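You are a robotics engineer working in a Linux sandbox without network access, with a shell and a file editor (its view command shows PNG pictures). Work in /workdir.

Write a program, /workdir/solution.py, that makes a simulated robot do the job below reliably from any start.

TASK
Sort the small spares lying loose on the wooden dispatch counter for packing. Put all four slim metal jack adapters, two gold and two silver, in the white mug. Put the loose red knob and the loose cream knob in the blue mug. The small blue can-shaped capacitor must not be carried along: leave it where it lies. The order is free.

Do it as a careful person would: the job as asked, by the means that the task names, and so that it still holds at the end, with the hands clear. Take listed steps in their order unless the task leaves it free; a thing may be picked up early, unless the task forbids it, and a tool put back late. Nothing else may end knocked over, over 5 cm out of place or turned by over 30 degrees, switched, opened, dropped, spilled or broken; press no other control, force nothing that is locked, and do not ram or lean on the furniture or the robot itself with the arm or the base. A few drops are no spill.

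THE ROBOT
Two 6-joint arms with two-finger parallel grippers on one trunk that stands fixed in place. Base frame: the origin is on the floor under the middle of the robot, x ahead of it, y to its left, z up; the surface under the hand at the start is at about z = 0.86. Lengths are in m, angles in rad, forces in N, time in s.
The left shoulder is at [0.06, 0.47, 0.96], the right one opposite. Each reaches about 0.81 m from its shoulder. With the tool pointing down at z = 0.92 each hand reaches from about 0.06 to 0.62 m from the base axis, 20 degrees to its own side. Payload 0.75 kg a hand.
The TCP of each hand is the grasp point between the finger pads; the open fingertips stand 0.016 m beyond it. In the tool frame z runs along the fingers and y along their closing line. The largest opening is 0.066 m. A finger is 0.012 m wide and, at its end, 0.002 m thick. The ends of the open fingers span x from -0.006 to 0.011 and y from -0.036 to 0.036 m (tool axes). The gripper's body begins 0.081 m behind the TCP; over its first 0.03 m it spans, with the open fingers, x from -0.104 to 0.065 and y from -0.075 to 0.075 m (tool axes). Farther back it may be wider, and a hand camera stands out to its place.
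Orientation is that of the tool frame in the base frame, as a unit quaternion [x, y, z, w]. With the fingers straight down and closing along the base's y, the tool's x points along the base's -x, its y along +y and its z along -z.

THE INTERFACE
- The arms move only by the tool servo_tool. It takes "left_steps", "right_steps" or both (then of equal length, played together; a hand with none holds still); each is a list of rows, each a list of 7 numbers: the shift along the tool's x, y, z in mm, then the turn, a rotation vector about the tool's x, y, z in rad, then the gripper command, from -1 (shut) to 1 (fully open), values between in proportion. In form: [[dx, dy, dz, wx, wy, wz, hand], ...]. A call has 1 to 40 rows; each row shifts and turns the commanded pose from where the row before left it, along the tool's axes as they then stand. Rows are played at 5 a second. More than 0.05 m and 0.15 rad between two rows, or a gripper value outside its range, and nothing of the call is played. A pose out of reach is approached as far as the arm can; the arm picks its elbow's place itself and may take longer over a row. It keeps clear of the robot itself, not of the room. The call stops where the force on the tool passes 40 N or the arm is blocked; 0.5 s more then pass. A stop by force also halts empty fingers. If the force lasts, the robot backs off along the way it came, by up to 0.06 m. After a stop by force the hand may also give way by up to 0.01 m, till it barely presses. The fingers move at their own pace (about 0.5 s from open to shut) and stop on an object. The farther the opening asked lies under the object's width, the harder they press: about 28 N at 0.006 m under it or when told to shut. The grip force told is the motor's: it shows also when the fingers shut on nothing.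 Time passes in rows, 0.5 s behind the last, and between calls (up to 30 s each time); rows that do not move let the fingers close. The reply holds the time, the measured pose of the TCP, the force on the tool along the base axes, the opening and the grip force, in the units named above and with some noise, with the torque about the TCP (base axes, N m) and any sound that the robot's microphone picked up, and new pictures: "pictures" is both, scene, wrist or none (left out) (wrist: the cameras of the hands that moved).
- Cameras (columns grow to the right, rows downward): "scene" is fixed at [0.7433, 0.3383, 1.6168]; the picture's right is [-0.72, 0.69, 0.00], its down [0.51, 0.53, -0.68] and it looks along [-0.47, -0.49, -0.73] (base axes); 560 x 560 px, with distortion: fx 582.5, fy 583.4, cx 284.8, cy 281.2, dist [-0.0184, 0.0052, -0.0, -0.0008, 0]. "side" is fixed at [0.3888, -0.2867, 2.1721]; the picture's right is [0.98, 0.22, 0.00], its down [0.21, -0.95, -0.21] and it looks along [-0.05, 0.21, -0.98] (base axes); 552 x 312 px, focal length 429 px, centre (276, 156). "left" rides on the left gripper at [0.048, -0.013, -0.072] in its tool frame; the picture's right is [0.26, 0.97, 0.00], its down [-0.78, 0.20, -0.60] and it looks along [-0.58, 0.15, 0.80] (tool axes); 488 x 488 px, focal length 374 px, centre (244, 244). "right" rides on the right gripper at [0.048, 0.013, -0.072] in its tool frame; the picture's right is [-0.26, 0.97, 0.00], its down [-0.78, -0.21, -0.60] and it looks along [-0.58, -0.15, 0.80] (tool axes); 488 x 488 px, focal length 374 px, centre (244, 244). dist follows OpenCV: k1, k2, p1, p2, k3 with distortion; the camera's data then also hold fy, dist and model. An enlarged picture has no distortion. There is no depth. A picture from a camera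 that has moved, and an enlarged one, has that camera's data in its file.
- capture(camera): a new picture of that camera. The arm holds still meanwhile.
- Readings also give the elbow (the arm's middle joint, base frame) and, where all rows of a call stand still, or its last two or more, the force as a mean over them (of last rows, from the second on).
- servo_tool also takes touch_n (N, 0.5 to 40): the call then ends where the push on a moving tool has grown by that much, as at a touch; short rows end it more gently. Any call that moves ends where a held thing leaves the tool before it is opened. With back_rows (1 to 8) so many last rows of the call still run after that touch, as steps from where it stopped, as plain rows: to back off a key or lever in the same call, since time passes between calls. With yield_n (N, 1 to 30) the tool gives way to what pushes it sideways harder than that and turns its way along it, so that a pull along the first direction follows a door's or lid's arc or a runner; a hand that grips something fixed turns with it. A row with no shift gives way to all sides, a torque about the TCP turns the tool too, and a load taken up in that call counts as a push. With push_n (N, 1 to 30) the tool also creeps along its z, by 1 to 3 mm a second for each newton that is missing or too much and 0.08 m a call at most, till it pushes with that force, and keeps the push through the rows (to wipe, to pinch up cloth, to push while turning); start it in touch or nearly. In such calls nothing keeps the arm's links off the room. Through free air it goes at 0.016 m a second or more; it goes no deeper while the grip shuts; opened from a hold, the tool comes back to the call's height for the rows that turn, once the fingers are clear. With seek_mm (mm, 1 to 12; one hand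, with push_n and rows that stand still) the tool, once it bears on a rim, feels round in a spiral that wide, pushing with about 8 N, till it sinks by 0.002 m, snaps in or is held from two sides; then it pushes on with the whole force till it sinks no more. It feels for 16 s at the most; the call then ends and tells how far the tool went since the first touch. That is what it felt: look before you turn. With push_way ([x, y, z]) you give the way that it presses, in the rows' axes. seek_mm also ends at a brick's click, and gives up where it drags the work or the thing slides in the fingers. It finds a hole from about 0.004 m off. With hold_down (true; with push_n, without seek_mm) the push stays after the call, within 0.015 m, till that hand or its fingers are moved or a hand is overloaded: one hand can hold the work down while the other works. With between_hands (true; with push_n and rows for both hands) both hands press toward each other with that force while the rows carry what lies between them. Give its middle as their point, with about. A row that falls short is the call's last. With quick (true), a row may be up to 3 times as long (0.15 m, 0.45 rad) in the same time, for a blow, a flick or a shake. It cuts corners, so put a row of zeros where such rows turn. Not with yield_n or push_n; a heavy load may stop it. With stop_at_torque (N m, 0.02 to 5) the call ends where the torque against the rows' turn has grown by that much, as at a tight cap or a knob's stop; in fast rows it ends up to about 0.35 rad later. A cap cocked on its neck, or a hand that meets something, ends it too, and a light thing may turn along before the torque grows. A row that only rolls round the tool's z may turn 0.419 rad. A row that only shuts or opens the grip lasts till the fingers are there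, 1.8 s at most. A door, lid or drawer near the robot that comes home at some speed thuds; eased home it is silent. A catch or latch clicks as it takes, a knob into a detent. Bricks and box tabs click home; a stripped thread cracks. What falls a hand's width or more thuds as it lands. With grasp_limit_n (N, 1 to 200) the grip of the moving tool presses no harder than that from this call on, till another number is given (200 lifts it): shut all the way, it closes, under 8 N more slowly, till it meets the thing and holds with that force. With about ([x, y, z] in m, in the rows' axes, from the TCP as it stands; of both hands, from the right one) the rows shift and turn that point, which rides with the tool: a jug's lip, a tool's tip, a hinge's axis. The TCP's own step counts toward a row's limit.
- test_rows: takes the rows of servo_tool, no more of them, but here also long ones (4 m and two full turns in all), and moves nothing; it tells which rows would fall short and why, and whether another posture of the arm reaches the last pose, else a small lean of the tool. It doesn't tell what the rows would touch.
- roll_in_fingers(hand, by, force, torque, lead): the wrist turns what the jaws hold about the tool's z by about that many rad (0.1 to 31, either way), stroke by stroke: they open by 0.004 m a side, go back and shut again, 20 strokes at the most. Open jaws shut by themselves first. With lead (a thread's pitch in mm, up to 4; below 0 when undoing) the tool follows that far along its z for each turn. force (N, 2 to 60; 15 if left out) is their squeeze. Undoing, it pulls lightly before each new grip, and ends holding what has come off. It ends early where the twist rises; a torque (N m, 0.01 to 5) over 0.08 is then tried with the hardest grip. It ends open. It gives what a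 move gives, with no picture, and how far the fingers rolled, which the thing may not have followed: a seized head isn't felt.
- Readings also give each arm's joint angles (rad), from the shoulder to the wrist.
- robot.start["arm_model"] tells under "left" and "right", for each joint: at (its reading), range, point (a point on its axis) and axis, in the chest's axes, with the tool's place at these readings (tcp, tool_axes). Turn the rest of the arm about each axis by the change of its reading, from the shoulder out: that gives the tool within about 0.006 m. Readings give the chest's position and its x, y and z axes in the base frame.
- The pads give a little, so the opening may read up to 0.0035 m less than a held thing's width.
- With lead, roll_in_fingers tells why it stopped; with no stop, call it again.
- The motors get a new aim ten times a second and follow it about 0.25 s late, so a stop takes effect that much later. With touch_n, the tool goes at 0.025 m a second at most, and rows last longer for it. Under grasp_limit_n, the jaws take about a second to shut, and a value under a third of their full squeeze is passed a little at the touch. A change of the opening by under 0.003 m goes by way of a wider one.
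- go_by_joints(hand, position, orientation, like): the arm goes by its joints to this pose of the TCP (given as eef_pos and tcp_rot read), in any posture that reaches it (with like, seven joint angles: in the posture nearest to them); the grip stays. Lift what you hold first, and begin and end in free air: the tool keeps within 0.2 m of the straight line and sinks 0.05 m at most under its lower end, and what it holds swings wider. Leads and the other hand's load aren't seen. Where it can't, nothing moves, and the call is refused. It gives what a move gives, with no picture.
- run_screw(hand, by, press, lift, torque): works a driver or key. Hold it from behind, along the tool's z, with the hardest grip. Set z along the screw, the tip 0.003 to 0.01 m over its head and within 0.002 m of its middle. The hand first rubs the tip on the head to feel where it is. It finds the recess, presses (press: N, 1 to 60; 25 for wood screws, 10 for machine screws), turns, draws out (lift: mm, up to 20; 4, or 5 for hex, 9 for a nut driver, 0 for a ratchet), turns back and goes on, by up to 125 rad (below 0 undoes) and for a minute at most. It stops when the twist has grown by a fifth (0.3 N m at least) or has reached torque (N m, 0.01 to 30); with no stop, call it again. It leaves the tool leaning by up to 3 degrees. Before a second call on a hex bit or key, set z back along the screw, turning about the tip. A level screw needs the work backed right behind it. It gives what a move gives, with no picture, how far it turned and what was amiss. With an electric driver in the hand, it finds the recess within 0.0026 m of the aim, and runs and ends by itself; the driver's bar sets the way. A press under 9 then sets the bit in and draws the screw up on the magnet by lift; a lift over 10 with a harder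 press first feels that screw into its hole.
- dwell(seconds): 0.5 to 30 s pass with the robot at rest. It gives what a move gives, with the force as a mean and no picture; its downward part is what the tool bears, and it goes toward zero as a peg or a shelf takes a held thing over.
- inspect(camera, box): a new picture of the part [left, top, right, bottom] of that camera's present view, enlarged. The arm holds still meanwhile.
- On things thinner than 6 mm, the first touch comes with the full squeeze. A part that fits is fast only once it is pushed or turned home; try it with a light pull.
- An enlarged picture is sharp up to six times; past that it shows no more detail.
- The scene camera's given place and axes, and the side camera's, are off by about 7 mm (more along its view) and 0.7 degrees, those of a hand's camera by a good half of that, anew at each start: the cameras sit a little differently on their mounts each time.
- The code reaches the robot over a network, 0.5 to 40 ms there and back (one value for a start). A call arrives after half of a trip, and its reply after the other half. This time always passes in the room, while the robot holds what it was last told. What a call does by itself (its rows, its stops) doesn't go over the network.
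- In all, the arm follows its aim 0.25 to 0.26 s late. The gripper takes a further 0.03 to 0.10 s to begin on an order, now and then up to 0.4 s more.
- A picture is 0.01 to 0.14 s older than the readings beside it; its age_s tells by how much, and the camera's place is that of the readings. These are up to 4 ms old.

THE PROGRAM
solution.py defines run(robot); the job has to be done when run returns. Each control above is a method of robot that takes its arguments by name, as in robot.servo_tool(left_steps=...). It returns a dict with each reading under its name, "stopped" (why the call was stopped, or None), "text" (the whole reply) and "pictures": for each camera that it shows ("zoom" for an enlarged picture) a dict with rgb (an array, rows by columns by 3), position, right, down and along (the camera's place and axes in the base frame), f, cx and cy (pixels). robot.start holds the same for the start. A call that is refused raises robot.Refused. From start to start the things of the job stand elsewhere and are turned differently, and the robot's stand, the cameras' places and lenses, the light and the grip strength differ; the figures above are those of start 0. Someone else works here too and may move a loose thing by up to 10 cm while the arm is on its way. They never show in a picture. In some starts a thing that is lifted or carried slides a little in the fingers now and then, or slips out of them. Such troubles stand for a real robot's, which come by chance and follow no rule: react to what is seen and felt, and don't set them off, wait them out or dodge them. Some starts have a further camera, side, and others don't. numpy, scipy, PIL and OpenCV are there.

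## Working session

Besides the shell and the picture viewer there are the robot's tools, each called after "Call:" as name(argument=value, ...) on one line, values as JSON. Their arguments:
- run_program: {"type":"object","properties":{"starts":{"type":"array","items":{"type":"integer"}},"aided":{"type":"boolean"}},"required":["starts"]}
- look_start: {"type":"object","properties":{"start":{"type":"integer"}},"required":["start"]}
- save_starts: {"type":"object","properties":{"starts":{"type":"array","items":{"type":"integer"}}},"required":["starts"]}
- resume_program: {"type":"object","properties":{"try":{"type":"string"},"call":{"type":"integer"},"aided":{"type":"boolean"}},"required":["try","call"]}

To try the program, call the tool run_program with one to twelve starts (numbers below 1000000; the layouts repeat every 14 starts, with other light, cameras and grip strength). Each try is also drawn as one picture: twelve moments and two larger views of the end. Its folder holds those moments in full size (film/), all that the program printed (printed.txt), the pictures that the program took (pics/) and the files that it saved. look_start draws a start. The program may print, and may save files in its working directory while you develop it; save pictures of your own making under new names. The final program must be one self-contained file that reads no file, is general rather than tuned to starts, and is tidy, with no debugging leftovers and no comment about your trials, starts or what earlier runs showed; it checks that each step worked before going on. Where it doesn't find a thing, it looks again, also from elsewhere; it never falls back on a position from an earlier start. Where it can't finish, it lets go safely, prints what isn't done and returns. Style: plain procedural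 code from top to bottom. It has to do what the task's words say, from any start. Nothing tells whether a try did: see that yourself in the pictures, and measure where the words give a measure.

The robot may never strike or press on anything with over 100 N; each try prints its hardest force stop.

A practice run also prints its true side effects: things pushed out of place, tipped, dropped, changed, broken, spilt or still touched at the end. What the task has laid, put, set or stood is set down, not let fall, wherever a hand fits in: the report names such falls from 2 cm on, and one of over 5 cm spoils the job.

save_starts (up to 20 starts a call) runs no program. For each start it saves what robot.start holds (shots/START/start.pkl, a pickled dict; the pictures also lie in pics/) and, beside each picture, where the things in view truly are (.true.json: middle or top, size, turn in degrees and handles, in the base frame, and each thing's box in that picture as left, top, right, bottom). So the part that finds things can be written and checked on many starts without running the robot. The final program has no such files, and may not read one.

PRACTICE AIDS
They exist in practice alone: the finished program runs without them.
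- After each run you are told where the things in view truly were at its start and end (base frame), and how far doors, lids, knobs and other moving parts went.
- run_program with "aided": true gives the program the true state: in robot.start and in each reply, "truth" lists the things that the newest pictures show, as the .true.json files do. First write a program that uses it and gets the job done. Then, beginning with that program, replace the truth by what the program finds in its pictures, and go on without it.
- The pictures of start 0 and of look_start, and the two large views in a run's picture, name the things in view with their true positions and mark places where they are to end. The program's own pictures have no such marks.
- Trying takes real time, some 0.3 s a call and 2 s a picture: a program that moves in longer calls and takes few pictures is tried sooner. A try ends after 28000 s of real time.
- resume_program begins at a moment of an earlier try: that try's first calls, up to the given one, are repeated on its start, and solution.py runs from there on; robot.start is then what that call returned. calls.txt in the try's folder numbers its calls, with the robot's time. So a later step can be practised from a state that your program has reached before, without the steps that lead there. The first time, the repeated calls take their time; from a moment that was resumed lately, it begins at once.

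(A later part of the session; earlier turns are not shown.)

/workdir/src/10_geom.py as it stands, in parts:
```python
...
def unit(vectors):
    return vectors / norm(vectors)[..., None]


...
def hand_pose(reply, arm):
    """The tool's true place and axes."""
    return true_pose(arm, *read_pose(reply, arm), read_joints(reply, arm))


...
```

```bash
cd /workdir && grep -vE "check_mug|  name " runs/014_start190/dev.txt | cut -c1-200 | sed -n 55,140p; cat tools/rows.py | head -40
```

```text
[183 t=339.7] settle True n=5 err [-0.3 -0.  -0.3]
[186 t=345.5] set_down True
[215 t=392.6] find_mugs {'blue': ([613.0, 48.0], 87), 'white': ([612.0, -152.0], -93)}
[215 t=392.6] find_spares knob(377,-122,0)0.84 adapter(363,-61,175)0.80 adapter(398,44,175)0.76 knob(470,111,0)0.76
[215 t=392.6] survey (True, 3, None)
[215 t=392.6] plan_move knob(377,-122,0)0.84 left grasp [32  1  2] release [45  0  0]
[220 t=415.4] lower True err [-0.2 -1.8  5.4]
[221 t=415.4] still_there True
[223 t=417.3] settle True n=2 err [ 0.2 -0.   0.8]
[227 t=424.2] pick_up (False, 0.0379)
[256 t=472.1] find_mugs {'blue': ([613.0, 47.0], 87), 'white': ([611.0, -152.0], -90)}
[256 t=472.1] find_spares adapter(363,-61,175)0.81 knob(415,-190,0)0.78 adapter(398,44,175)0.77 knob(470,111,0)0.76
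[256 t=472.1] survey (True, 4, None)
[256 t=472.1] plan_move adapter(363,-61,175)0.81 right grasp [  0   0 -58] release [35  0  0]
[260 t=487.8] lower True err [ 2.7  3.1 13.6]
[261 t=487.8] still_there True
[271 t=495.6] settle True n=10 err [ 0.1 -0.4 -1.2]
[273 t=499.6] pick_up (True, 0.0113)
[276 t=503.7] lower True err [-0.6 -0.8 20.1]
[277 t=503.7] still_there True
[281 t=507.9] settle True n=4 err [0.4 0.4 2.2]
[283 t=511.3] put_in True
[285 t=516.3] changed_share (0.842, 7.24)
[285 t=516.3] plan_move knob(415,-190,0)0.78 left grasp [52 -1  4] release [45  0  0]
[290 t=535.2] lower True err [-1.3 -1.4  2. ]
[291 t=535.2] still_there True
[293 t=536.8] settle True n=2 err [ 0.2 -0.1 -1. ]
[297 t=544.9] pick_up (False, 0.0379)
[326 t=592.8] find_mugs {'blue': ([613.0, 47.0], 87), 'white': ([611.0, -152.0], -87)}
[326 t=592.8] find_spares adapter(397,45,175)0.76 knob(470,111,0)0.75 knob(445,-240,0)0.61
[326 t=592.8] survey (True, 5, None)
[326 t=592.8] plan_move adapter(397,45,175)0.76 right grasp [ 13 -16 117] release [ 30 -10 150]
[331 t=612.8] lower True err [-0.3 -0.6  0.5]
[332 t=612.8] still_there True
[337 t=616.7] settle True n=5 err [ 0.5 -0.2  0.5]
[340 t=621.8] pick_up (True, 0.0115)
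[343 t=626.3] lower True err [-0.8  0.6 23.6]
[344 t=626.3] still_there True
[349 t=631.0] settle True n=5 err [ 0.6 -0.   2.5]
[351 t=634.5] put_in True
[354 t=645.0] changed_share (0.647, 7.41)
[354 t=645.0] plan_move knob(470,111,0)0.75 left grasp [0 0 1] release [45  0  0]
[359 t=663.0] lower True err [ 2.  -2.  22.7]
[360 t=663.0] still_there True
[363 t=665.8] settle True n=3 err [ 0.2 -0.5  0.5]
[366 t=670.7] pick_up (True, 0.0191)
[369 t=674.7] lower False err [-2.4  2.7 24.9]
[369 t=674.7] put_in False
[371 t=680.0] lower True err [ 0.5 -0.7  2.6]
[374 t=682.4] settle True n=3 err [-0.2 -0.2  0.1]
[377 t=687.3] set_down True
[406 t=734.0] find_mugs {'blue': ([613.0, 47.0], 87), 'white': ([612.0, -153.0], -93)}
[406 t=734.0] find_spares knob(373,-2,0)0.78 knob(445,-238,0)0.60
[406 t=734.0] survey (True, 6, None)
[406 t=734.0] plan_move knob(373,-2,0)0.78 left grasp [ 4  0 -4] release [45  0  0]
[411 t=756.6] lower True err [-1.  -0.5  4.8]
[412 t=756.6] still_there True
[414 t=758.3] settle True n=2 err [-0.9  0.4 -0. ]
[417 t=763.2] pick_up (True, 0.0255)
[420 t=767.3] lower True err [-0.5  4.5 18.6]
[421 t=767.3] still_there True
[426 t=771.9] settle True n=5 err [0.6 1.3 0.2]
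[428 t=775.2] put_in True
[430 t=780.1] changed_share (0.154, 1.36)
[430 t=780.1] plan_move knob(445,-238,0)0.60 right grasp [-10 -13  69] release None
[433 t=792.8] lower True err [1.2 0.9 4.5]
[434 t=792.8] still_there True
[436 t=794.6] settle True n=2 err [-0.1  0.1  0.3]
[438 t=798.7] pick_up (True, 0.0184)
[440 t=804.9] lower True err [-0.2  0.9 -1. ]
[443 t=807.2] settle True n=3 err [ 0.4 -0.2  0.3]
[446 t=812.7] set_down True
[446 t=812.7] plan_move knob(366,46,100)0.60 left grasp [ 0  0 -6] release [45  0  0]
[449 t=828.8] lower True err [ 0.3 -3.3  5.7]
[450 t=828.8] still_there True
[453 t=831.2] settle True n=3 err [-0.5  0.3  0.7]
[456 t=836.2] pick_up (True, 0.0192)
[459 t=840.3] lower True err [-0.3  2.8 17. ]
[460 t=840.3] still_there True
[464 t=844.2] settle True n=4 err [-0.1 -0.6  1. ]
[466 t=847.2] put_in True
[468 t=852.1] changed_share (0.286, 7.68)
[497 t=902.5] find_mugs {'blue': ([613.0, 47.0], 84), 'white': ([611.0, -152.0], -90)}
[497 t=902.5] find_spares 
[497 t=902.5] survey (True, 7, None)
[498 t=910.7] END
import sys, pickle, numpy as np
np.set_printoptions(precision=4, suppress=True, linewidth=200)
log=pickle.load(open(f'/workdir/runs/{sys.argv[1]}/log.pkl','rb'))
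for i in range(int(sys.argv[2]),int(sys.argv[3])+1):
    n,k,r=log[i]
    if n!='servo_tool': continue
    a=list(k)[0].split('_')[0]; rows=np.array(k[a+'_steps'])
    print(i,len(rows),rows[:,:3].sum(0).round(1),rows[-1,6].round(2),np.array(r[a+'_eef_pos']),r[a+'_force'],r[a+'_finger_gap'],r[a+'_grasp_force'],r['stopped'] and r['stopped'][:30])
```

```bash
cd /workdir && python3 tools/t_bite.py 014 2>&1 | tail -80
```

```text
36 bite lean pitch lowest gap fz
 -1.9  24  18   2.0  11.2   4.7 True 014_start148
 -1.0  24  14   1.5  11.2   2.9 True 014_start176
 -0.6  24  19   0.8  11.2   3.4 True 014_start162
 -0.2  24  19   0.5  11.3   4.7 True 014_start190
 -0.2  24  19   0.6  11.5   5.8 True 014_start204
  0.2   7  44   0.8  11.1   8.8 True 014_start149
  1.1  12  28   0.7  11.1   8.3 True 014_start176
  1.4   9  13   1.3  11.4   7.2 True 014_start148
  1.4   9  13   1.3  11.6   5.9 True 014_start204
  2.0  16   2   1.2  11.2  -0.1 True 014_start142
  2.1   3  20   1.7  11.5  -2.3 True 014_start190
  2.5   8  12   0.7  11.7   3.7 True 014_start190
  2.8   4  20   0.8  11.3   4.7 True 014_start162
  2.9   0  20   1.7  11.7   5.5 True 014_start204
  3.0   3  13   1.3  11.3   6.3 True 014_start140
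  3.0   8  12   0.1  11.5   8.6 True 014_start162
  3.1  12   9   0.3  11.1   2.5 True 014_start140
  4.3   1   1   1.6  11.6   6.5 True 014_start149
  4.4   0   0   1.8  11.5   5.1 False 014_start140
  4.4   0   0   1.6  11.6   6.4 True 014_start142
  4.6   0   0   1.5  11.2   5.6 True 014_start140
  4.7   1   1   1.2  11.1  11.7 True 014_start142
[-0.102  0.078  0.849  1.745  1.968]
```

```bash
cd /workdir && python3 tools/rows.py 014_start190 219 228; echo; python3 tools/rows.py 014_start190 289 298; echo; python3 tools/rows.py 014_start190 166 174; cat tools/calls.py; ls runs/014_start190 runs/014_start190/film
```

```text
219 25 [194.1  -6.7  28.4] 0.15 [ 0.3786 -0.1184  1.0099] [-14.0, 27.3, -8.3] 0.038 0.1 None
220 9 [63.9 -3.4 86.6] 0.15 [ 0.3748 -0.1193  0.9075] [0.8, -0.8, 5.0] 0.038 0.1 None
222 3 [11.8  0.7 16.2] 0.15 [ 0.3747 -0.1176  0.8864] [3.0, -4.4, 5.6] 0.038 0.0 None
223 1 [ 3.  -0.1  4.9] 0.15 [ 0.3749 -0.1177  0.8809] [2.9, -4.0, 5.4] 0.038 0.1 None
224 4 [0. 0. 0.] -1.0 [ 0.3748 -0.1175  0.8792] [-0.9, 3.2, 3.8] 0.0001 22.9 None
225 4 [0. 0. 0.] 0.15 [ 0.3748 -0.1175  0.879 ] [0.2, -1.0, 0.8] 0.0379 0.0 None
226 10 [ -80.8    2.7 -118.6] 0.15 [ 0.3764 -0.1188  0.9883] [1.0, -1.4, -8.3] 0.0379 0.1 None
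227 2 [-20.3   0.2 -27.4] 0.15 [ 0.3756 -0.1182  1.0269] [16.0, -30.6, 7.9] 0.0379 0.1 None
228 17 [ 405.6   62.6 -209. ] 1.0 [0.296  0.3494 1.0937] [11.5, -7.4, 5.4] 0.066 0.0 None

289 25 [202.2 -35.7  79. ] 0.15 [ 0.4097 -0.1803  1.0201] [-13.9, 26.7, -4.2] 0.0379 0.1 None
290 11 [99.5  7.4 64.6] 0.15 [ 0.4067 -0.1824  0.9031] [-15.3, 29.3, -0.1] 0.0379 0.0 None
292 2 [15.1  2.9 11.2] 0.15 [ 0.4087 -0.1829  0.89  ] [3.8, -4.4, 5.8] 0.0379 0.1 None
293 1 [8.4 0.8 4. ] 0.15 [ 0.408  -0.1812  0.8782] [-10.5, 19.4, 1.2] 0.0379 0.1 None
294 4 [0. 0. 0.] -1.0 [ 0.4075 -0.1806  0.8756] [-12.9, 23.8, 2.7] 0.0 23.4 None
295 4 [0. 0. 0.] 0.15 [ 0.4054 -0.182   0.8766] [-3.7, 6.2, -0.8] 0.0379 0.1 None
296 12 [-130.7  -12.3  -89.1] 0.15 [ 0.4068 -0.1818  0.9949] [5.6, -8.7, -5.0] 0.0379 0.0 None
297 4 [-35.6  -3.  -20.2] 0.15 [ 0.4069 -0.1822  1.0368] [0.8, -2.4, -5.9] 0.0379 0.0 None
298 22 [ 463.9   97.6 -330.8] 1.0 [0.2957 0.4243 1.0866] [9.7, -3.7, 3.0] 0.066 0.1 None

166 25 [108.3  -4.6  26.8] 0.15 [ 0.4845 -0.0533  1.0073] [-11.8, 13.9, -4.9] 0.0378 0.0 None
167 9 [62.7 -3.6 85.3] 0.15 [ 0.4815 -0.0531  0.9068] [-10.7, 12.6, 1.0] 0.0378 0.1 None
169 2 [10.   0.1 17.3] 0.15 [ 0.4826 -0.0547  0.889 ] [1.6, -2.0, 5.8] 0.0378 0.1 None
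170 1 [5.5 0.2 6.3] 0.15 [ 0.4827 -0.0541  0.8804] [-2.6, 5.5, 2.4] 0.0378 0.1 None
171 4 [0. 0. 0.] -1.0 [ 0.4828 -0.0536  0.8793] [-11.4, 14.0, 1.3] 0.0254 29.9 None
172 10 [ -81.7    4.4 -116.3] -1.0 [ 0.4824 -0.055   0.986 ] [0.5, -0.4, -8.4] 0.0254 30.1 None
173 2 [-21.8   1.  -27.8] -1.0 [ 0.4831 -0.0557  1.0223] [0.0, 0.2, -8.4] 0.0254 29.8 None
174 7 [ 42.3 151.2 -34.7] -1.0 [0.5621 0.0856 1.0289] [19.7, -16.4, 3.5] 0.0254 30.4 None
import sys; sys.path.insert(0,'/workdir/tools')
from replay import *; from mont import mont
# calls.py run cols size call...
L=load(sys.argv[1]); ims=[]
for c in sys.argv[4:]:
    for p in L[int(c)][2]['pictures'].values():
        im=(255*(p['rgb']/255.)**0.75).astype('u1'); cv2.putText(im,c,(4,24),0,0.9,(255,255,0),2); ims.append(im)
mont(ims,int(sys.argv[2]),(int(sys.argv[3]),)*2,'view/a.png')
runs/014_start190:
cal.pkl
calls.txt
dev.txt
film
film.png
floors.pkl
log.pkl
pics
printed.txt
solution.py

runs/014_start190/film:
00_0s.png
01_36s.png
02_70s.png
03_112s.png
04_144s.png
05_206s.png
06_266s.png
07_374s.png
08_481s.png
09_667s.png
10_790s.png
11_911s.png
```

```bash
cd /workdir && grep -hE "plan_move knob|pick_up" runs/01[0-4]_*/dev.txt runs/00[89]_*/dev.txt | grep -A1 "plan_move knob" | grep -v "^--" | paste - - | sed -E 's/\[[0-9]+ t=[0-9.]+\] //g' | cut -c1-140 | sort -t'[' -k2 | head -120
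```

```text
plan_move knob(506,198,0)0.71 left grasp [   2    3 -128] release [35  0  0]	pick_up (True, 0.0181)
plan_move knob(465,-166,0)0.80 right grasp [  0   0 -17] release [40  0  0]	pick_up (True, 0.0256)
plan_move knob(447,119,0)0.77 left grasp [  0   0 -18] release [55  0  0]	pick_up (True, 0.0187)
plan_move knob(374,1,0)0.79 left grasp [  0   0 -24] release [35  0  0]	pick_up (True, 0.0187)
plan_move knob(473,110,0)0.74 left grasp [  0   0 -39] release [45  0  0]	pick_up (True, 0.0194)
plan_move knob(616,-198,0)0.71 right grasp [  14  -15 -127] release [50  0  0]	pick_up (True, 0.025)
plan_move knob(535,-139,0)0.76 right grasp [  7  -5 -35] release [55  0  0]	pick_up (True, 0.0187)
plan_move knob(434,122,0)0.84 left grasp [ -7  10 -57] release [35  0  0]	pick_up (True, 0.0186)
plan_move knob(484,130,0)0.77 left grasp [ 0  0 -1] release [40  0  0]	pick_up (True, 0.0254)
plan_move knob(374,6,0)0.80 left grasp [ 0  0 -4] release [30  0  0]	pick_up (True, 0.0258)
plan_move knob(389,15,-40)0.71 left grasp [ 0  0 -6] release [30  0  0]	pick_up (True, 0.0254)
plan_move knob(366,46,100)0.60 left grasp [ 0  0 -6] release [45  0  0]	pick_up (True, 0.0192)
plan_move knob(467,-35,0)0.89 right grasp [ 11  -5 -27] release [35  0  0]	pick_up (True, 0.0113)
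plan_move knob(468,-22,0)0.83 right grasp [ 14  -7 -28] release [35  0  0]	pick_up (True, 0.0253)
plan_move knob(589,-223,0)0.59 right grasp [ 14  11 154] release [60  0  0]	pick_up (False, 0.0255)
plan_move knob(527,-237,0)0.63 right grasp [ 23 -10  -5] release [40  0  0]	pick_up (True, 0.0173)
plan_move knob(589,-220,0)0.78 right grasp [ 27 -18  -2] release [60  0  0]	pick_up (True, 0.0111)
plan_move knob(369,-8,0)0.88 left grasp [ 4  0 -3] release [30  0  0]	pick_up (True, 0.0188)
plan_move knob(375,-15,0)0.78 left grasp [ 4  0 -3] release [30  0  0]	pick_up (True, 0.0191)
plan_move knob(372,-2,0)0.83 left grasp [ 4  0 -3] release [30  0  0]	pick_up (True, 0.0257)
plan_move knob(373,0,0)0.76 left grasp [ 4  0 -4] release [30  0  0]	pick_up (True, 0.0188)
plan_move knob(372,-1,0)0.81 left grasp [ 4  0 -4] release [30  0  0]	pick_up (True, 0.0254)
plan_move knob(374,-2,0)0.84 left grasp [ 4  0 -4] release [30  0  0]	pick_up (True, 0.0255)
plan_move knob(373,-2,0)0.78 left grasp [ 4  0 -4] release [45  0  0]	pick_up (True, 0.0255)
plan_move knob(377,126,0)0.74 left grasp [ 4  2 27] release [35  0  0]	pick_up (True, 0.0254)
plan_move knob(535,-140,0)0.71 right grasp [ 7  3 25] release None	pick_up (True, 0.0184)
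plan_move knob(378,-14,0)0.82 left grasp [ 8  0 -3] release [30  0  0]	pick_up (True, 0.0181)
plan_move knob(445,-238,0)0.60 right grasp [-10 -13  69] release None	pick_up (True, 0.0184)
plan_move knob(419,129,0)0.74 left grasp [-8  0  4] release [45  0  0]	pick_up (True, 0.0182)
plan_move knob(449,-149,0)0.78 right grasp [0 0 0] release [55  0  0]	pick_up (True, 0.0251)
plan_move knob(345,1,0)0.78 right grasp [0 0 1] release [25  0  0]	pick_up (True, 0.0192)
plan_move knob(473,110,0)0.79 left grasp [0 0 1] release [45  0  0]	pick_up (False, 0.0381)
plan_move knob(471,111,0)0.78 left grasp [0 0 1] release [45  0  0]	pick_up (True, 0.0185)
plan_move knob(471,110,0)0.76 left grasp [0 0 1] release [45  0  0]	pick_up (True, 0.0186)
plan_move knob(470,111,0)0.75 left grasp [0 0 1] release [45  0  0]	pick_up (True, 0.0191)
plan_move knob(473,110,0)0.77 left grasp [0 0 1] release [45  0  0]	pick_up (True, 0.0254)
plan_move knob(467,96,0)0.80 left grasp [0 0 3] release [30  0  0]	pick_up (True, 0.0188)
plan_move knob(431,115,0)0.77 left grasp [0 0 4] release [35  0  0]	pick_up (True, 0.019)
plan_move knob(432,115,0)0.77 left grasp [0 0 4] release [35  0  0]	pick_up (True, 0.0192)
plan_move knob(442,-196,0)0.76 right grasp [0 0 4] release [35  0  0]	pick_up (True, 0.0192)
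plan_move knob(468,-178,0)0.79 right grasp [0 0 4] release [50  0  0]	pick_up (True, 0.0181)
plan_move knob(467,-176,0)0.78 right grasp [0 0 4] release [50  0  0]	pick_up (True, 0.0186)
plan_move knob(424,106,0)0.75 left grasp [0 0 5] release [40  0  0]	pick_up (True, 0.0256)
plan_move knob(483,44,0)0.86 left grasp [11  5 25] release [35  0  0]	pick_up (True, 0.0189)
plan_move knob(485,40,0)0.84 left grasp [11 11 45] release [30  0  0]	pick_up (True, 0.0181)
plan_move knob(416,16,0)0.76 right grasp [12  1  6] release [25  0  0]	pick_up (True, 0.0179)
plan_move knob(426,-14,0)0.81 left grasp [12 -1 -7] release [40  0  0]	pick_up (True, 0.0189)
plan_move knob(594,-229,0)0.60 right grasp [14  8 15] release None	pick_up (True, 0.0172)
plan_move knob(463,16,0)0.86 left grasp [16  2  8] release [35  0  0]	pick_up (True, 0.0184)
plan_move knob(463,15,0)0.85 left grasp [16  2  8] release [35  0  0]	pick_up (True, 0.0186)
plan_move knob(350,-84,0)0.81 left grasp [20  1  2] release [30  0  0]	pick_up (True, 0.0172)
plan_move knob(468,-35,0)0.80 left grasp [23  9 32] release [40  0  0]	pick_up (True, 0.0184)
plan_move knob(553,46,0)0.82 left grasp [24  4  0] release [50  0  0]	pick_up (True, 0.0187)
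plan_move knob(467,-35,0)0.83 left grasp [24 -4 -9] release [45  0  0]	pick_up (False, 0.0378)
plan_move knob(555,51,0)0.86 left grasp [24 15 41] release [45  0  0]	pick_up (True, 0.0181)
plan_move knob(377,-122,0)0.84 left grasp [32  1  2] release [45  0  0]	pick_up (False, 0.0379)
plan_move knob(378,-123,0)0.82 left grasp [32  1  2] release [45  0  0]	pick_up (True, 0.0252)
plan_move knob(485,-58,0)0.80 left grasp [32 -5 -9] release [45  0  0]	pick_up (True, 0.0184)
plan_move knob(486,-58,0)0.79 left grasp [32 -5 -9] release [45  0  0]	pick_up (True, 0.0251)
plan_move knob(485,-58,0)0.80 left grasp [32 -5 -9] release [45  0  0]	pick_up (True, 0.0254)
plan_move knob(487,-59,0)0.80 left grasp [32 -5 -9] release [45  0  0]	pick_up (True, 0.0255)
plan_move knob(487,-59,0)0.80 left grasp [32 -5 -9] release [45  0  0]	pick_up (True, 0.0258)
plan_move knob(330,-34,0)0.71 left grasp [4 0 2] release [35  0  0]	pick_up (True, 0.0185)
plan_move knob(331,-34,0)0.62 left grasp [4 0 2] release [40  0  0]	pick_up (True, 0.0186)
plan_move knob(372,4,0)0.81 right grasp [4 0 3] release [30  0  0]	pick_up (True, 0.0259)
plan_move knob(466,61,0)0.81 left grasp [4 0 5] release [40  0  0]	pick_up (True, 0.0189)
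plan_move knob(466,61,0)0.79 left grasp [4 0 5] release [40  0  0]	pick_up (True, 0.0256)
plan_move knob(415,-190,0)0.78 left grasp [52 -1  4] release [45  0  0]	pick_up (False, 0.0379)
plan_move knob(442,27,0)0.79 left grasp [8 1 9] release [30  0  0]	pick_up (True, 0.0187)
```

```bash
cd /workdir && python3 tools/calls.py 014_start190 3 488 168 221 291
```

```text
(no output)
```

View /workdir/view/a.png

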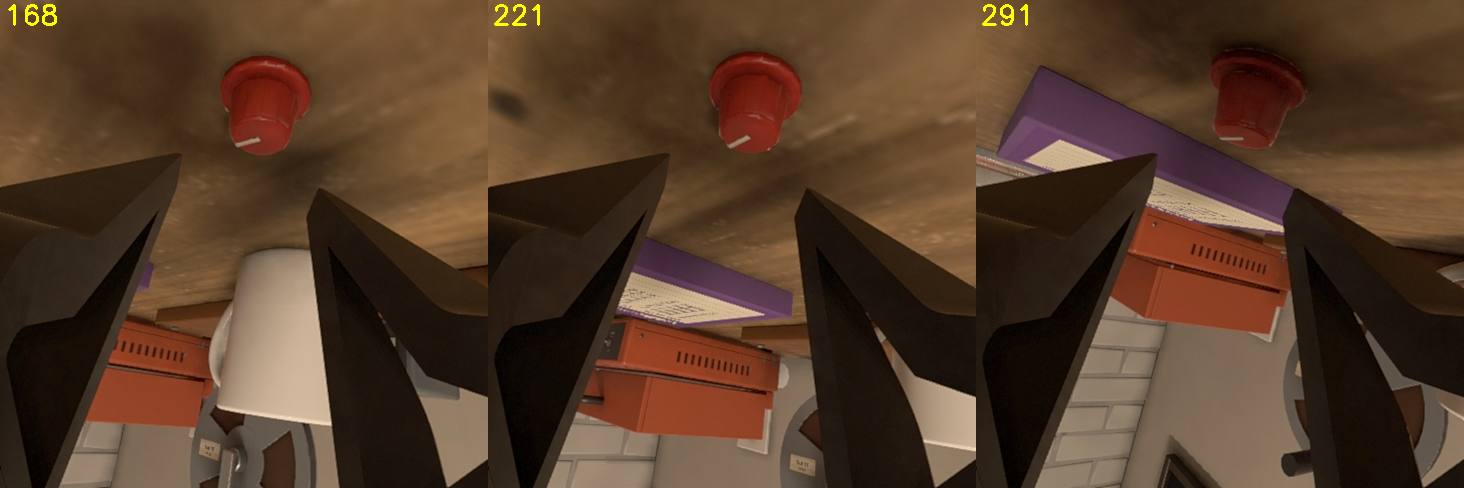

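```bash
cd /workdir && cat tools/t_bite.py; cat tools/replay.py; python3 - <<'E'
import json,glob
for f in sorted(glob.glob('shots/0/pics/*.true.json'))[:1]+sorted(glob.glob('shots/0/*.true.json'))[:1]:
    d=json.load(open(f))
    for t in (d if isinstance(d,list) else d.get('things',d)):
        print(t)
E
grep -l "knob(467,-35,0)0.83" runs/*/dev.txt; grep -h -A6 "plan_move knob(467,-35,0)0.83" runs/*/dev.txt | cut -c1-200
```

```text
import sys,re; sys.path.insert(0,'/workdir/tools')
from replay import *
S=source(); R=[]
for d in sorted(glob.glob('runs/'+sys.argv[1]+'_*/cal.pkl')):
    d=d.split('/')[1]
    try: L=pickle.load(open(f'runs/{d}/log.pkl','rb'))
    except Exception: continue
    arms=arms_of(S,d,L); txt=open(f'runs/{d}/dev.txt').read().split('SCRAMBLED')[-1].split('\n'); cur=None
    for l in txt:
        m=re.match(r'\[(\d+) .*plan_move (gold|silver|adapter)\S* (\w+)',l)
        if m: cur=(int(m[1]),m[3])
        m=re.match(r'\[(\d+) .*pick_up \((\w+)',l)
        if m and cur:
            a=arms[cur[1]]; n=a['name']
            for c in range(cur[0]+1,int(m[1])):
                if L[c][0]=='servo_tool' and n+'_steps' in L[c][1] and L[c][1][n+'_steps'][-1][6]==-1:
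                    p,f=S.hand_pose(L[c-1][2],a); h=(p+f@[.003,0,.016])[2]-.86
                    R.append(((.0062-h)/-f[2,2]*1000,abs(np.degrees(np.arcsin(f[2,1]))),abs(np.degrees(np.arcsin(f[2,0]))),1000*((p+np.vstack(S.finger_points(L[c-1][2][n+'_finger_gap']))@f.T)[:,2].min()-.86),L[c][2][n+'_finger_gap']*1000,L[c-1][2][n+'_force'][2],m[2],d)); break
            cur=None
R.sort(); print(len(R),'bite lean pitch lowest gap fz')
for r in R[:22]+[r for r in R[22:] if r[6]=='False']: print('%5.1f %3.0f %3.0f %5.1f %5.1f %5.1f %s %s'%r)
print(np.percentile([r[3] for r in R],[0,5,50,95,100]))
import pickle, cv2, numpy as np, glob, sys, types
np.set_printoptions(precision=3,suppress=True,linewidth=200)
def load(d):
    L=pickle.load(open(f'/workdir/runs/{d}/log.pkl','rb'))
    for n,k,r in L:
        for p in r['pictures'].values(): p['rgb']=cv2.imdecode(p['rgb'],1)
    return L
class Done(Exception): pass
class Fake:
    Refused=RuntimeError
    def __init__(s,L): s.L=L; s.start=L[0][2]; s.i=0
    def __getattr__(s,name):
        def call(**k):
            while True:
                s.i+=1
                if s.i>=len(s.L): raise Done()
                if s.L[s.i][0]==name: return s.L[s.i][2]
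        return call
def source():
    m=types.ModuleType('sol')
    for f in sorted(glob.glob('/workdir/src/*.py')): exec(compile(open(f).read(),f,'exec'),m.__dict__)
    return m
def arms_of(S,d,L):
    arms={n:S.make_arm(L[0][2],n) for n in ('left','right')}
    for a,(e,w) in zip(arms.values(),pickle.load(open(f'/workdir/runs/{d}/cal.pkl','rb'))): a['error'],a['wood']=e,w
    return arms
def view_at(S,arms,L,c):
    k=c
    while L[k][0]=='capture': k-=1
    v=S.make_view(arms[L[c][1]['camera']],{**L[k][2],**L[c][2]}); S.add_layers(v); return v
def surveys(S,d):
    import re
    L=load(d); arms=arms_of(S,d,L); out=[]
    for l in open(f'/workdir/runs/{d}/dev.txt'):
        m=re.match(r'\[(\d+) .*\] find_mugs',l)
        if m: out.append([view_at(S,arms,L,c) for c in [c for c in range(int(m[1])+1) if L[c][0]=='capture'][-14:]])
    return out
{'name': 'jack adapter', 'centre': [0.43, -0.134, 0.866], 'size': [0.013, 0.058, 0.012], 'yaw': -72.0, 'tilt': 0, 'foot_top_z': [0.86, 0.872], 'box': [0, 129, 7, 143]}
{'name': 'mug', 'centre': [0.584, -0.12, 0.907], 'size': [0.116, 0.078, 0.095], 'yaw': 27.0, 'tilt': 0, 'foot_top_z': [0.86, 0.955], 'handles': [[0.632, -0.096, 0.915]], 'box': [28, 285, 57, 335]}
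{'name': 'jack adapter', 'centre': [0.49, -0.082, 0.866], 'size': [0.013, 0.058, 0.012], 'yaw': 175.0, 'tilt': 0, 'foot_top_z': [0.86, 0.872]}
{'name': 'jack adapter', 'centre': [0.343, -0.263, 0.866], 'size': [0.013, 0.058, 0.012], 'yaw': -100.0, 'tilt': 0, 'foot_top_z': [0.86, 0.872]}
{'name': 'jack adapter', 'centre': [0.33, -0.041, 0.866], 'size': [0.013, 0.058, 0.012], 'yaw': 46.0, 'tilt': 0, 'foot_top_z': [0.86, 0.872], 'box': [77, 30, 133, 81]}
{'name': 'spare knob', 'centre': [0.459, 0.014, 0.869], 'size': [0.028, 0.027, 0.018], 'yaw': -90.0, 'tilt': 0, 'foot_top_z': [0.86, 0.878], 'box': [144, 183, 171, 209]}
{'name': 'mug', 'centre': [0.58, 0.048, 0.907], 'size': [0.116, 0.078, 0.095], 'yaw': -45.0, 'tilt': 0, 'foot_top_z': [0.86, 0.955], 'handles': [[0.617, 0.01, 0.915]], 'box': [131, 249, 217, 351]}
{'name': 'spare knob', 'centre': [0.428, 0.113, 0.869], 'size': [0.028, 0.027, 0.018], 'yaw': -27.0, 'tilt': 0, 'foot_top_z': [0.86, 0.878], 'box': [240, 175, 265, 201]}
{'name': 'capacitor', 'centre': [0.365, 0.083, 0.869], 'size': [0.018, 0.045, 0.017], 'yaw': 17.0, 'tilt': 0, 'foot_top_z': [0.86, 0.877], 'box': [213, 119, 261, 140]}
{'name': 'rubber stamp', 'centre': [0.41, 0.23, 0.896], 'size': [0.06, 0.03, 0.072], 'yaw': 90.0, 'tilt': 0, 'foot_top_z': [0.86, 0.932], 'box': [331, 178, 393, 208]}
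{'name': 'tape box', 'centre': [0.43, -0.387, 0.87], 'size': [0.179, 0.186, 0.021], 'yaw': 94.0, 'tilt': 0, 'foot_top_z': [0.86, 0.881]}
{'name': 'scale tare button', 'centre': [0.584, 0.25, 0.909], 'handles': [[0.584, 0.25, 0.912]], 'moves': 'slides', 'axis': [0.0, 0.0, -1.0], 'now': -0.0, 'shut_open': [0.0, 0.004], 'box': [321, 321, 336, 331]}
{'name': 'ink pad', 'centre': [0.41, 0.37, 0.866], 'size': [0.11, 0.072, 0.012], 'yaw': 93.0, 'tilt': 0, 'foot_top_z': [0.86, 0.872], 'box': [417, 180, 488, 245]}
runs/012_start118/dev.txt
[109 t=196.4] plan_move knob(467,-35,0)0.83 left grasp [24 -4 -9] release [45  0  0]
[112 t=206.2] check_mug (array([ 0., -1.,  0.]), 0.96)
[114 t=213.0]    TEXT ['stopped in row 3 (left hand): the force on the tool passed its limit at 40 N (the readings are from after the stop); the commanded pose is now the measured one']
[115 t=214.3] pick_up (False, 0.0378)
[144 t=262.3] find_mugs {'blue': ([587.0, 28.0], -30), 'white': ([552.0, -223.0], 102)}
[144 t=262.3]   name True knob blue 0.61 gold -0.66 [ 0.8  -0.03 -0.72]
[144 t=262.3]   name True adapter blue -0.48 gold 0.05 [-0.16 -0.18 -0.08]
```

```bash
cd /workdir && cat > tools/t_knob.py <<'E'
import sys,re; sys.path.insert(0,'/workdir/tools')
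from replay import *
S=source(); R=[]
for d in sorted(glob.glob('runs/'+sys.argv[1]+'_*/cal.pkl')):
    d=d.split('/')[1]
    try: L=pickle.load(open(f'runs/{d}/log.pkl','rb'))
    except Exception: continue
    arms=arms_of(S,d,L); txt=open(f'runs/{d}/dev.txt').read().split('SCRAMBLED')[-1].split('\n'); cur=None
    for i,l in enumerate(txt):
        m=re.match(r'\[(\d+) .*plan_move (\w+)\((-?\d+),(-?\d+)\S* (\w+)',l)
        if m: cur=(int(m[1]),m[5],np.array([int(m[3]),int(m[4]),860])/1000) if m[2] in('knob','red','cream') else None
        m=re.match(r'\[(\d+) .*pick_up \((\w+)',l)
        if m and cur:
            a=arms[cur[1]]; n=a['name']
            for c in range(cur[0]+1,int(m[1])):
                if L[c][0]=='servo_tool' and n+'_steps' in L[c][1] and L[c][1][n+'_steps'][-1][6]==-1:
                    p,f=S.hand_pose(L[c-1][2],a); p2,f2=S.hand_pose(L[c][2],a)
                    ex=S.unit(np.cross(f[:,1],S.UP)); ex*=np.sign(ex@f[:,2]+1e-9)
                    cs=np.array([p+f@[x,0,.016] for x in(-.002,.008)])-cur[2]; cs=cs[np.argsort(cs[:,2])]
                    nxt=next((x for x in txt[i+1:] if 'put_in' in x or 'set_down' in x or 'plan_move' in x),'')
                    R.append((abs(np.degrees(np.arcsin(f[2,0]))),abs(np.degrees(np.arcsin(f[2,1]))),cs[0,2]*1000,cs[0]@ex*1000,cs[1,2]*1000,cs[1]@ex*1000,(p2-p)[2]*1000,(p2-p)@ex*1000,L[c][2][n+'_finger_gap']*1000,L[int(m[1])][2][n+'_finger_gap']*1000,m[2],nxt.split('] ')[-1][:14],d)); break
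            cur=None
R.sort(); print(len(R),'pitch lean | low corner z,out | high corner z,out | sag z,out | gap gap')
for r in R: print('%3.0f %3.0f | %5.1f %5.1f | %5.1f %5.1f | %4.1f %4.1f | %5.1f %5.1f %s %s %s'%r)
E
python3 tools/t_knob.py '0*' 2>&1 | tail -130
```

```text
  0   0 |   5.9  -4.7 |   5.9   5.3 | -1.3  0.1 |  25.7  18.2 True put_in True 008_start58
  0   0 |   4.9  -4.5 |   4.9   5.5 | -0.5 -0.2 |  19.2  19.2 True put_in True 008_start60
  0   1 |   5.2  -4.2 |   5.3   5.8 | -0.5 -0.4 |  18.3  18.3 True put_in True 010_start79
  0   0 |   5.7  -4.8 |   5.7   5.2 |  0.4  0.9 |  18.6  18.6 True put_in True 008_start57
  0   0 |   4.5  -4.5 |   4.6   5.5 | -0.5  0.0 |  19.3  19.3 True put_in True 008_start59
  0   0 |   5.8  -5.9 |   5.8   4.1 | -1.2 -0.9 |  19.1  19.1 True put_in True 009_start71
  0   0 |   4.8  -5.4 |   4.9   4.6 | -0.7  0.3 |  18.6  18.6 True put_in True 007_start50
  0   0 |   5.0  -5.3 |   5.1   4.7 |  0.5 -0.8 |  19.0  19.0 True set_down True 008_start65
  0   0 |   5.0  -4.8 |   5.0   5.2 | -0.1  0.1 |  19.2  19.2 True put_in True 012_start123
  0   1 |   5.1  -4.4 |   5.2   5.6 | -0.4  0.1 |  19.2  19.2 True put_in True 011_start101
  0   1 |   5.9  -5.6 |   5.9   4.4 | -0.7  0.2 |  18.3  18.3 True put_in True 008_start57
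  0   1 |   4.3  -5.2 |   4.4   4.8 |  0.7 -0.1 |  18.7  18.7 True put_in True 014_start140
  0   1 |   6.0  -5.1 |   6.1   4.9 | -0.5  0.1 |  18.7  18.7 True put_in True 009_start70
  0   0 |   6.2  -4.7 |   6.2   5.3 | -3.9  0.6 |  25.6  25.5 True put_in True 009_start71
  0   1 |   4.4  -4.9 |   4.5   5.1 | -0.5  0.3 |  25.4  25.4 True put_in True 007_start42
  0   1 |   5.0  -6.5 |   5.0   3.5 | -1.2  0.8 |  25.4  25.4 True put_in False 014_start142
  0   0 |   5.5  -4.5 |   5.5   5.5 | -1.0  0.0 |  19.2  19.2 True put_in True 010_start74
  0   0 |   5.3  -4.3 |   5.4   5.7 | -0.2  0.0 |  18.7  18.5 True put_in True 014_start162
  1   0 |   5.2  -4.7 |   5.3   5.3 | -1.1 -0.0 |  25.6  25.6 True put_in True 010_start92
  1   0 |   5.7  -4.1 |   5.8   5.9 | -0.5 -0.0 |  19.2  19.2 True put_in True 014_start190
  1   0 |   5.6  -5.0 |   5.8   5.0 | -1.5 -0.0 |  25.4  25.4 True put_in True 014_start176
  1   2 |   5.1  -4.8 |   5.3   5.2 | -0.7 -0.1 |  19.4  19.4 True put_in True 014_start148
  1   0 |   3.3  -5.0 |   3.5   5.0 |  0.5  0.6 |  25.6  25.6 True put_in True 009_start76
  1   1 |   5.2  -4.6 |   5.4   5.4 | -1.7 -0.2 |  25.1  25.1 True put_in True 012_start117
  1   0 |   5.3  -4.2 |   5.5   5.8 | -0.2  0.0 |  19.1  19.1 True put_in False 014_start190
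  1   1 |   5.1  -4.5 |   5.3   5.5 | -0.5 -0.5 |  22.4  19.5 True put_in True 008_start61
  1   0 |   4.6  -4.9 |   4.9   5.1 | -0.4 -0.1 |  19.0  19.0 True put_in True 010_start98
  1   1 |   4.1  -4.5 |   4.4   5.5 | -0.2 -0.1 |  25.4  25.4 True put_in True 013_start131
  1   1 |   4.3  -4.0 |   4.5   6.0 | -0.7 -0.3 |  18.6  18.6 True put_in True 013_start135
  2   1 |   3.9  -4.8 |   4.1   5.2 |  2.0  0.6 |  25.6  25.6 True put_in True 012_start117
  2   0 |   4.7  -4.5 |   5.0   5.5 | -0.7  0.7 |  19.1  19.1 True put_in True 009_start78
  2   0 |   4.8  -4.0 |   5.1   6.0 | -0.5  0.0 |  18.4  18.4 True put_in True 010_start79
  2   0 |   4.6  -5.0 |   4.9   5.0 | -0.7 -0.1 |  18.8  18.8 True put_in True 013_start130
  2   0 |   5.2  -5.5 |   5.5   4.5 | -0.4  0.0 |  18.1  18.1 True put_in True 010_start89
  2   0 |   5.0  -4.7 |   5.3   5.3 | -0.5 -0.5 |  18.1  18.1 True put_in True 014_start149
  2   0 |   4.1  -4.7 |   4.4   5.3 | -0.9 -0.2 |  25.6  25.6 True put_in True 012_start125
  2   0 |   5.2  -4.3 |   5.6   5.7 | -0.4  0.2 |  19.2  19.2 True put_in True 012_start112
  2   0 |   4.8  -4.4 |   5.1   5.6 | -1.5 -0.3 |  25.7  25.7 True put_in True 009_start75
  2   0 |   3.7  -5.0 |   4.0   5.0 |  0.1  0.3 |  18.8  18.8 True put_in True 010_start89
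  2   1 |   4.2  -5.5 |   4.6   4.5 |  1.5  0.4 |  19.0  19.0 True put_in True 009_start69
  2   0 |   4.9  -4.4 |   5.2   5.6 | -0.9 -0.1 |  18.8  18.8 True put_in True 011_start102
  2   0 |   5.3  -5.1 |   5.6   4.9 | -1.1 -0.2 |  25.5  18.2 True put_in True 010_start97
  2   0 |   4.8  -4.3 |   5.1   5.7 | -0.2  0.1 |  19.0  19.0 True put_in False 014_start140
  3   0 |   3.8  -5.7 |   4.3   4.3 |  0.2  0.4 |  25.9  25.9 True put_in True 012_start113
  4   0 |   5.8  -5.0 |   6.5   5.0 | -0.4  0.2 |  19.1  19.1 True put_in False 014_start142
  4   0 |   5.3  -4.8 |   5.9   5.2 |  0.9  0.7 |  18.8  18.8 True put_in True 014_start142
  4   1 |   5.0  -4.8 |   5.7   5.1 | -2.0 -0.2 |  25.4  25.4 True put_in False 014_start142
  4   0 |   5.3  -5.1 |   6.0   4.9 | -1.8 -0.1 |  25.6  25.6 True set_down True 008_start58
  4   0 |   4.7  -5.4 |   5.3   4.5 | -1.6  0.7 |  25.5  25.5 True put_in True 014_start190
  4   0 |   5.5  -4.1 |   6.2   5.9 | -0.5 -0.1 |  18.8  18.8 True put_in False 014_start142
  4   1 |   4.5  -4.4 |   5.2   5.6 | -0.5  1.1 |  18.1  18.1 True put_in True 012_start122
  4   0 |   5.1  -4.7 |   5.8   5.3 | -1.8 -0.2 |  25.7  25.7 True put_in False 014_start142
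  4   0 |   4.5  -4.1 |   5.2   5.9 | -0.3  0.1 |  18.6  18.6 True put_in True 013_start135
  4   0 |   5.0  -3.9 |   5.7   6.1 | -1.8  0.4 |  25.5  25.5 True put_in False 014_start142
  4   1 |   5.3  -4.6 |   6.0   5.4 | -0.4  0.2 |  18.7  18.5 True put_in True 010_start66
  4   0 |   4.9  -4.8 |   5.6   5.2 | -1.3 -0.2 |  25.4  25.4 True put_in True 012_start119
  4   1 |   5.3  -4.1 |   6.1   5.9 | -0.7 -0.0 |  18.6  18.6 True put_in True 010_start80
  4   0 |   3.5  -4.6 |   4.2   5.4 |  0.1  0.0 |  18.5  18.5 True put_in True 014_start149
  4   0 |   5.4  -4.0 |   6.2   6.0 | -1.3 -0.4 |  18.6  19.0 True put_in True 010_start86
  5  19 |  12.5  -3.9 |  13.3   6.1 | -0.5 -1.5 |  25.0  25.0 True put_in True 013_start131
  5   1 |   5.0  -4.7 |   5.9   5.2 | -0.0  0.1 |  18.7  18.7 True put_in True 008_start63
  5   0 |   5.3  -3.4 |   6.2   6.6 | -0.3 -0.1 |  18.9  18.9 True put_in True 009_start68
  6   1 |   4.2  -4.7 |   5.1   5.2 | -0.2  0.3 |  18.8  18.8 True put_in True 009_start77
  6   1 |   4.3  -3.7 |   5.3   6.3 |  0.9  0.3 |  18.4  18.4 True put_in True 011_start110
  6   0 |   3.3  -3.9 |   4.3   6.0 | -0.5 -0.2 |  25.7  25.6 True put_in True 013_start138
  6   1 |   5.2  -4.1 |   6.2   5.8 | -0.7 -0.1 |  18.9  18.9 True put_in True 012_start124
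  7   0 |   3.8  -4.8 |   5.0   5.1 |  0.5 -0.5 |  25.8  25.8 True put_in True 011_start104
  7   0 |   2.4  -6.7 |   3.6   3.2 |  1.9  0.8 |  25.5  25.5 True put_in True 009_start67
  8   0 |   3.6  -4.7 |   4.9   5.2 |  1.4 -0.0 |  18.7  18.7 True put_in True 013_start128
  8   0 |   5.1  -4.2 |   6.4   5.7 | -0.0  0.1 |  18.4  18.4 True set_down True 014_start142
  8   0 |   5.5  -4.1 |   6.9   5.8 | -1.2 -0.4 |  25.6  18.1 True put_in False 014_start142
  8   0 |   4.5  -3.7 |   5.9   6.2 | -0.8  0.5 |  18.7  18.7 True put_in True 013_start128
  8   1 |   5.4  -4.6 |   6.8   5.3 | -0.9  0.4 |  18.2  18.2 True put_in True 012_start118
  8   1 |   3.8  -4.0 |   5.3   5.9 |  0.3  0.4 |  25.8  25.8 True put_in True 011_start103
  9   0 |   3.4  -3.4 |   4.9   6.5 |  1.6  0.2 |  25.0  38.3 False release [35  0 009_start76
  9   0 |   5.2  -4.1 |   6.8   5.8 |  0.0 -0.1 |  18.2  18.2 True put_in True 008_start62
  9   0 |   4.1  -4.2 |   5.7   5.7 | -1.3  0.5 |  25.5  25.5 True put_in True 010_start80
  9   0 |   3.8  -4.1 |   5.4   5.7 |  0.5  0.4 |  25.4  25.4 True put_in True 010_start66
 11   2 |   4.8  -4.1 |   6.7   5.8 | -0.1  0.2 |  18.6  18.6 True put_in True 008_start63
 11   1 |   5.4  -3.9 |   7.3   5.9 | -1.2 -0.0 |  18.8  18.8 True put_in True 009_start77
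 11   0 |   4.9  -4.7 |   6.9   5.1 |  2.1  0.9 |  17.9  17.9 True put_in True 012_start123
 12   1 |   4.6  -4.1 |   6.6   5.7 |  0.2  0.4 |  18.6  18.6 True put_in True 012_start119
 12   0 |   5.6  -3.6 |   7.7   6.2 |  1.7  0.2 |  18.1  18.1 True put_in True 008_start59
 12   1 |   5.1  -3.6 |   7.2   6.2 |  0.2  0.3 |  18.3  18.3 True put_in True 007_start42
 12   0 |   3.7  -3.5 |   5.8   6.3 | -1.1  0.2 |  25.1  25.1 True put_in True 010_start86
 12   0 |   3.7  -4.3 |   5.8   5.5 | -0.1  0.9 |  25.4  25.4 True put_in True 008_start58
 12   1 |   4.1  -3.0 |   6.3   6.8 | -0.7 -0.1 |  25.5  25.5 True put_in True 009_start73
 12   0 |   5.6  -3.4 |   7.7   6.3 | -1.2 -0.3 |  18.7  18.7 True put_in True 009_start70
 12   0 |   4.1  -4.4 |   6.3   5.4 | -0.6  0.1 |  18.7  18.9 True put_in True 008_start65
 13   5 |   5.9  -4.6 |   8.2   5.2 |  0.3  0.3 |  18.5  18.2 True put_in True 011_start110
 13   0 |   4.5  -3.3 |   6.8   6.4 | -0.5  0.7 |  18.5  18.5 True put_in True 010_start98
 13   0 |   5.4  -3.6 |   7.7   6.1 | -1.5  0.0 |  18.9  18.9 True put_in True 012_start122
 13   1 |   4.6  -2.4 |   7.0   7.3 | -2.7  0.3 |  25.4  25.4 True put_in True 009_start68
 14   1 |   5.4  -3.4 |   7.8   6.4 | -0.1  0.2 |  18.9  18.9 True put_in True 012_start124
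 16   0 |   5.4  -3.2 |   8.1   6.5 | -1.5 -0.5 |  17.9  17.9 True put_in True 010_start74
 16   4 |   7.0  -3.8 |   9.7   5.9 |  0.6  0.3 |  17.2  17.2 True set_down True 013_start134
 16   1 |   3.8  -3.9 |   6.5   5.8 |  0.1  0.1 |  18.2  18.2 True put_in True 010_start88
 16   1 |   3.9  -4.4 |   6.7   5.2 |  1.5  0.3 |  18.1  18.1 True put_in False 014_start142
 16   4 |   6.3  -4.1 |   9.1   5.5 | -1.1  0.6 |  18.4  18.4 True set_down True 014_start190
 16   0 |   5.6  -2.7 |   8.4   6.9 | -5.8 -0.4 |  25.7  25.7 True put_in True 008_start60
 17   0 |   4.4  -3.3 |   7.2   6.2 | -0.4  0.4 |  18.2  18.2 True put_in True 011_start101
 17   0 |   3.4  -2.9 |   6.3   6.6 | -0.1  0.0 |  25.3  25.3 True put_in True 012_start115
 18   0 |   4.3  -3.1 |   7.4   6.4 |  0.5  0.3 |  18.4  18.4 True put_in True 014_start140
 18   0 |   4.1  -3.2 |   7.1   6.4 |  1.3  0.0 |  18.6  18.6 True put_in True 012_start112
 19   4 |   6.4  -4.5 |   9.8   4.9 |  0.8  0.6 |  18.1  18.1 True set_down True 008_start57
 20   1 |   5.0  -3.6 |   8.4   5.8 | -0.9  0.1 |  18.1  17.2 True put_in True 013_start130
 23   0 |   4.1  -3.9 |   8.1   5.3 | -2.3  0.5 |  25.4  25.4 True set_down True 009_start71
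 24   9 |   7.6  -3.1 |  11.7   6.0 |  0.1  0.1 |  18.2  17.5 True put_in True 011_start103
 25   4 |   5.2  -3.1 |   9.4   6.0 |  0.3 -0.2 |  18.7  18.7 True put_in True 012_start113
 25   4 |   5.9  -3.2 |  10.1   5.9 | -0.9 -0.1 |  18.4  18.4 True put_in True 012_start118
 25   7 |   7.1  -4.2 |  11.4   4.8 | -1.1 -0.6 |  17.8  17.3 True put_in True 013_start138
 27   4 |   5.7  -3.2 |  10.3   5.6 | -0.6  0.2 |  18.1  18.1 True put_in True 007_start50
 28   4 |   5.9  -2.8 |  10.6   6.0 |  1.0  0.0 |  18.2  18.2 True put_in True 010_start92
 29   5 |   5.2  -3.1 |  10.0   5.7 |  1.0  0.8 |  18.3  18.4 True put_in True 009_start78
 29   4 |   5.2  -2.7 |  10.1   6.1 |  0.6 -0.1 |  18.1  18.1 True put_in True 013_start134
 31   0 |   5.0  -2.3 |  10.3   6.2 | -1.1  0.7 |  25.2  25.2 True put_in True 014_start176
 32   0 |   3.9  -3.1 |   9.1   5.5 |  0.0  1.1 |  25.5  25.5 True put_in False 014_start176
 32   0 |   5.3  -2.3 |  10.6   6.2 | -1.7 -0.2 |   0.1  37.9 False release [35  0 014_start190
 32   0 |   3.7  -3.2 |   9.0   5.3 | -2.6 -0.7 |  25.8  25.8 True put_in True 014_start148
 32   0 |   3.3  -2.1 |   8.6   6.3 |  0.2 -0.1 |  25.1  25.1 True put_in True 014_start162
 32   1 |   5.2  -2.5 |  10.5   5.9 | -0.2  1.5 |  18.4  18.4 True put_in True 014_start204
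 32   1 |   5.6  -1.5 |  11.0   7.0 | -1.1 -0.4 |  25.4  25.4 True put_in False 014_start190
 33   9 |   8.3  -4.1 |  13.7   4.2 | -2.6 -0.6 |  17.7  17.7 True put_in True 011_start104
 35   0 |   5.6  -4.0 |  11.3   4.3 | -0.1 -0.1 |  18.4  18.4 True put_in True 009_start69
 36   0 |   5.3  -2.9 |  11.1   5.3 | -1.7  0.3 |  25.2  18.5 True put_in True 010_start97
 36   1 |   4.7  -1.6 |  10.6   6.5 | -0.3 -0.2 |  18.2  18.2 True put_in True 008_start62
 36   0 |   5.5  -2.5 |  11.4   5.6 | -0.7  0.6 |  18.6  18.6 True put_in True 009_start76
 44   7 |   8.3  -4.1 |  15.2   3.1 | -1.0 -0.0 |  17.7  17.6 True put_in True 008_start61
 44   1 |   3.9  -1.1 |  10.9   6.0 | -0.2  0.1 |  25.9  25.9 True put_in True 009_start75
 51   4 |   4.9  -2.9 |  12.7   3.3 | -2.6 -0.7 |   0.0  37.9 False release [ 30 - 014_start190
```

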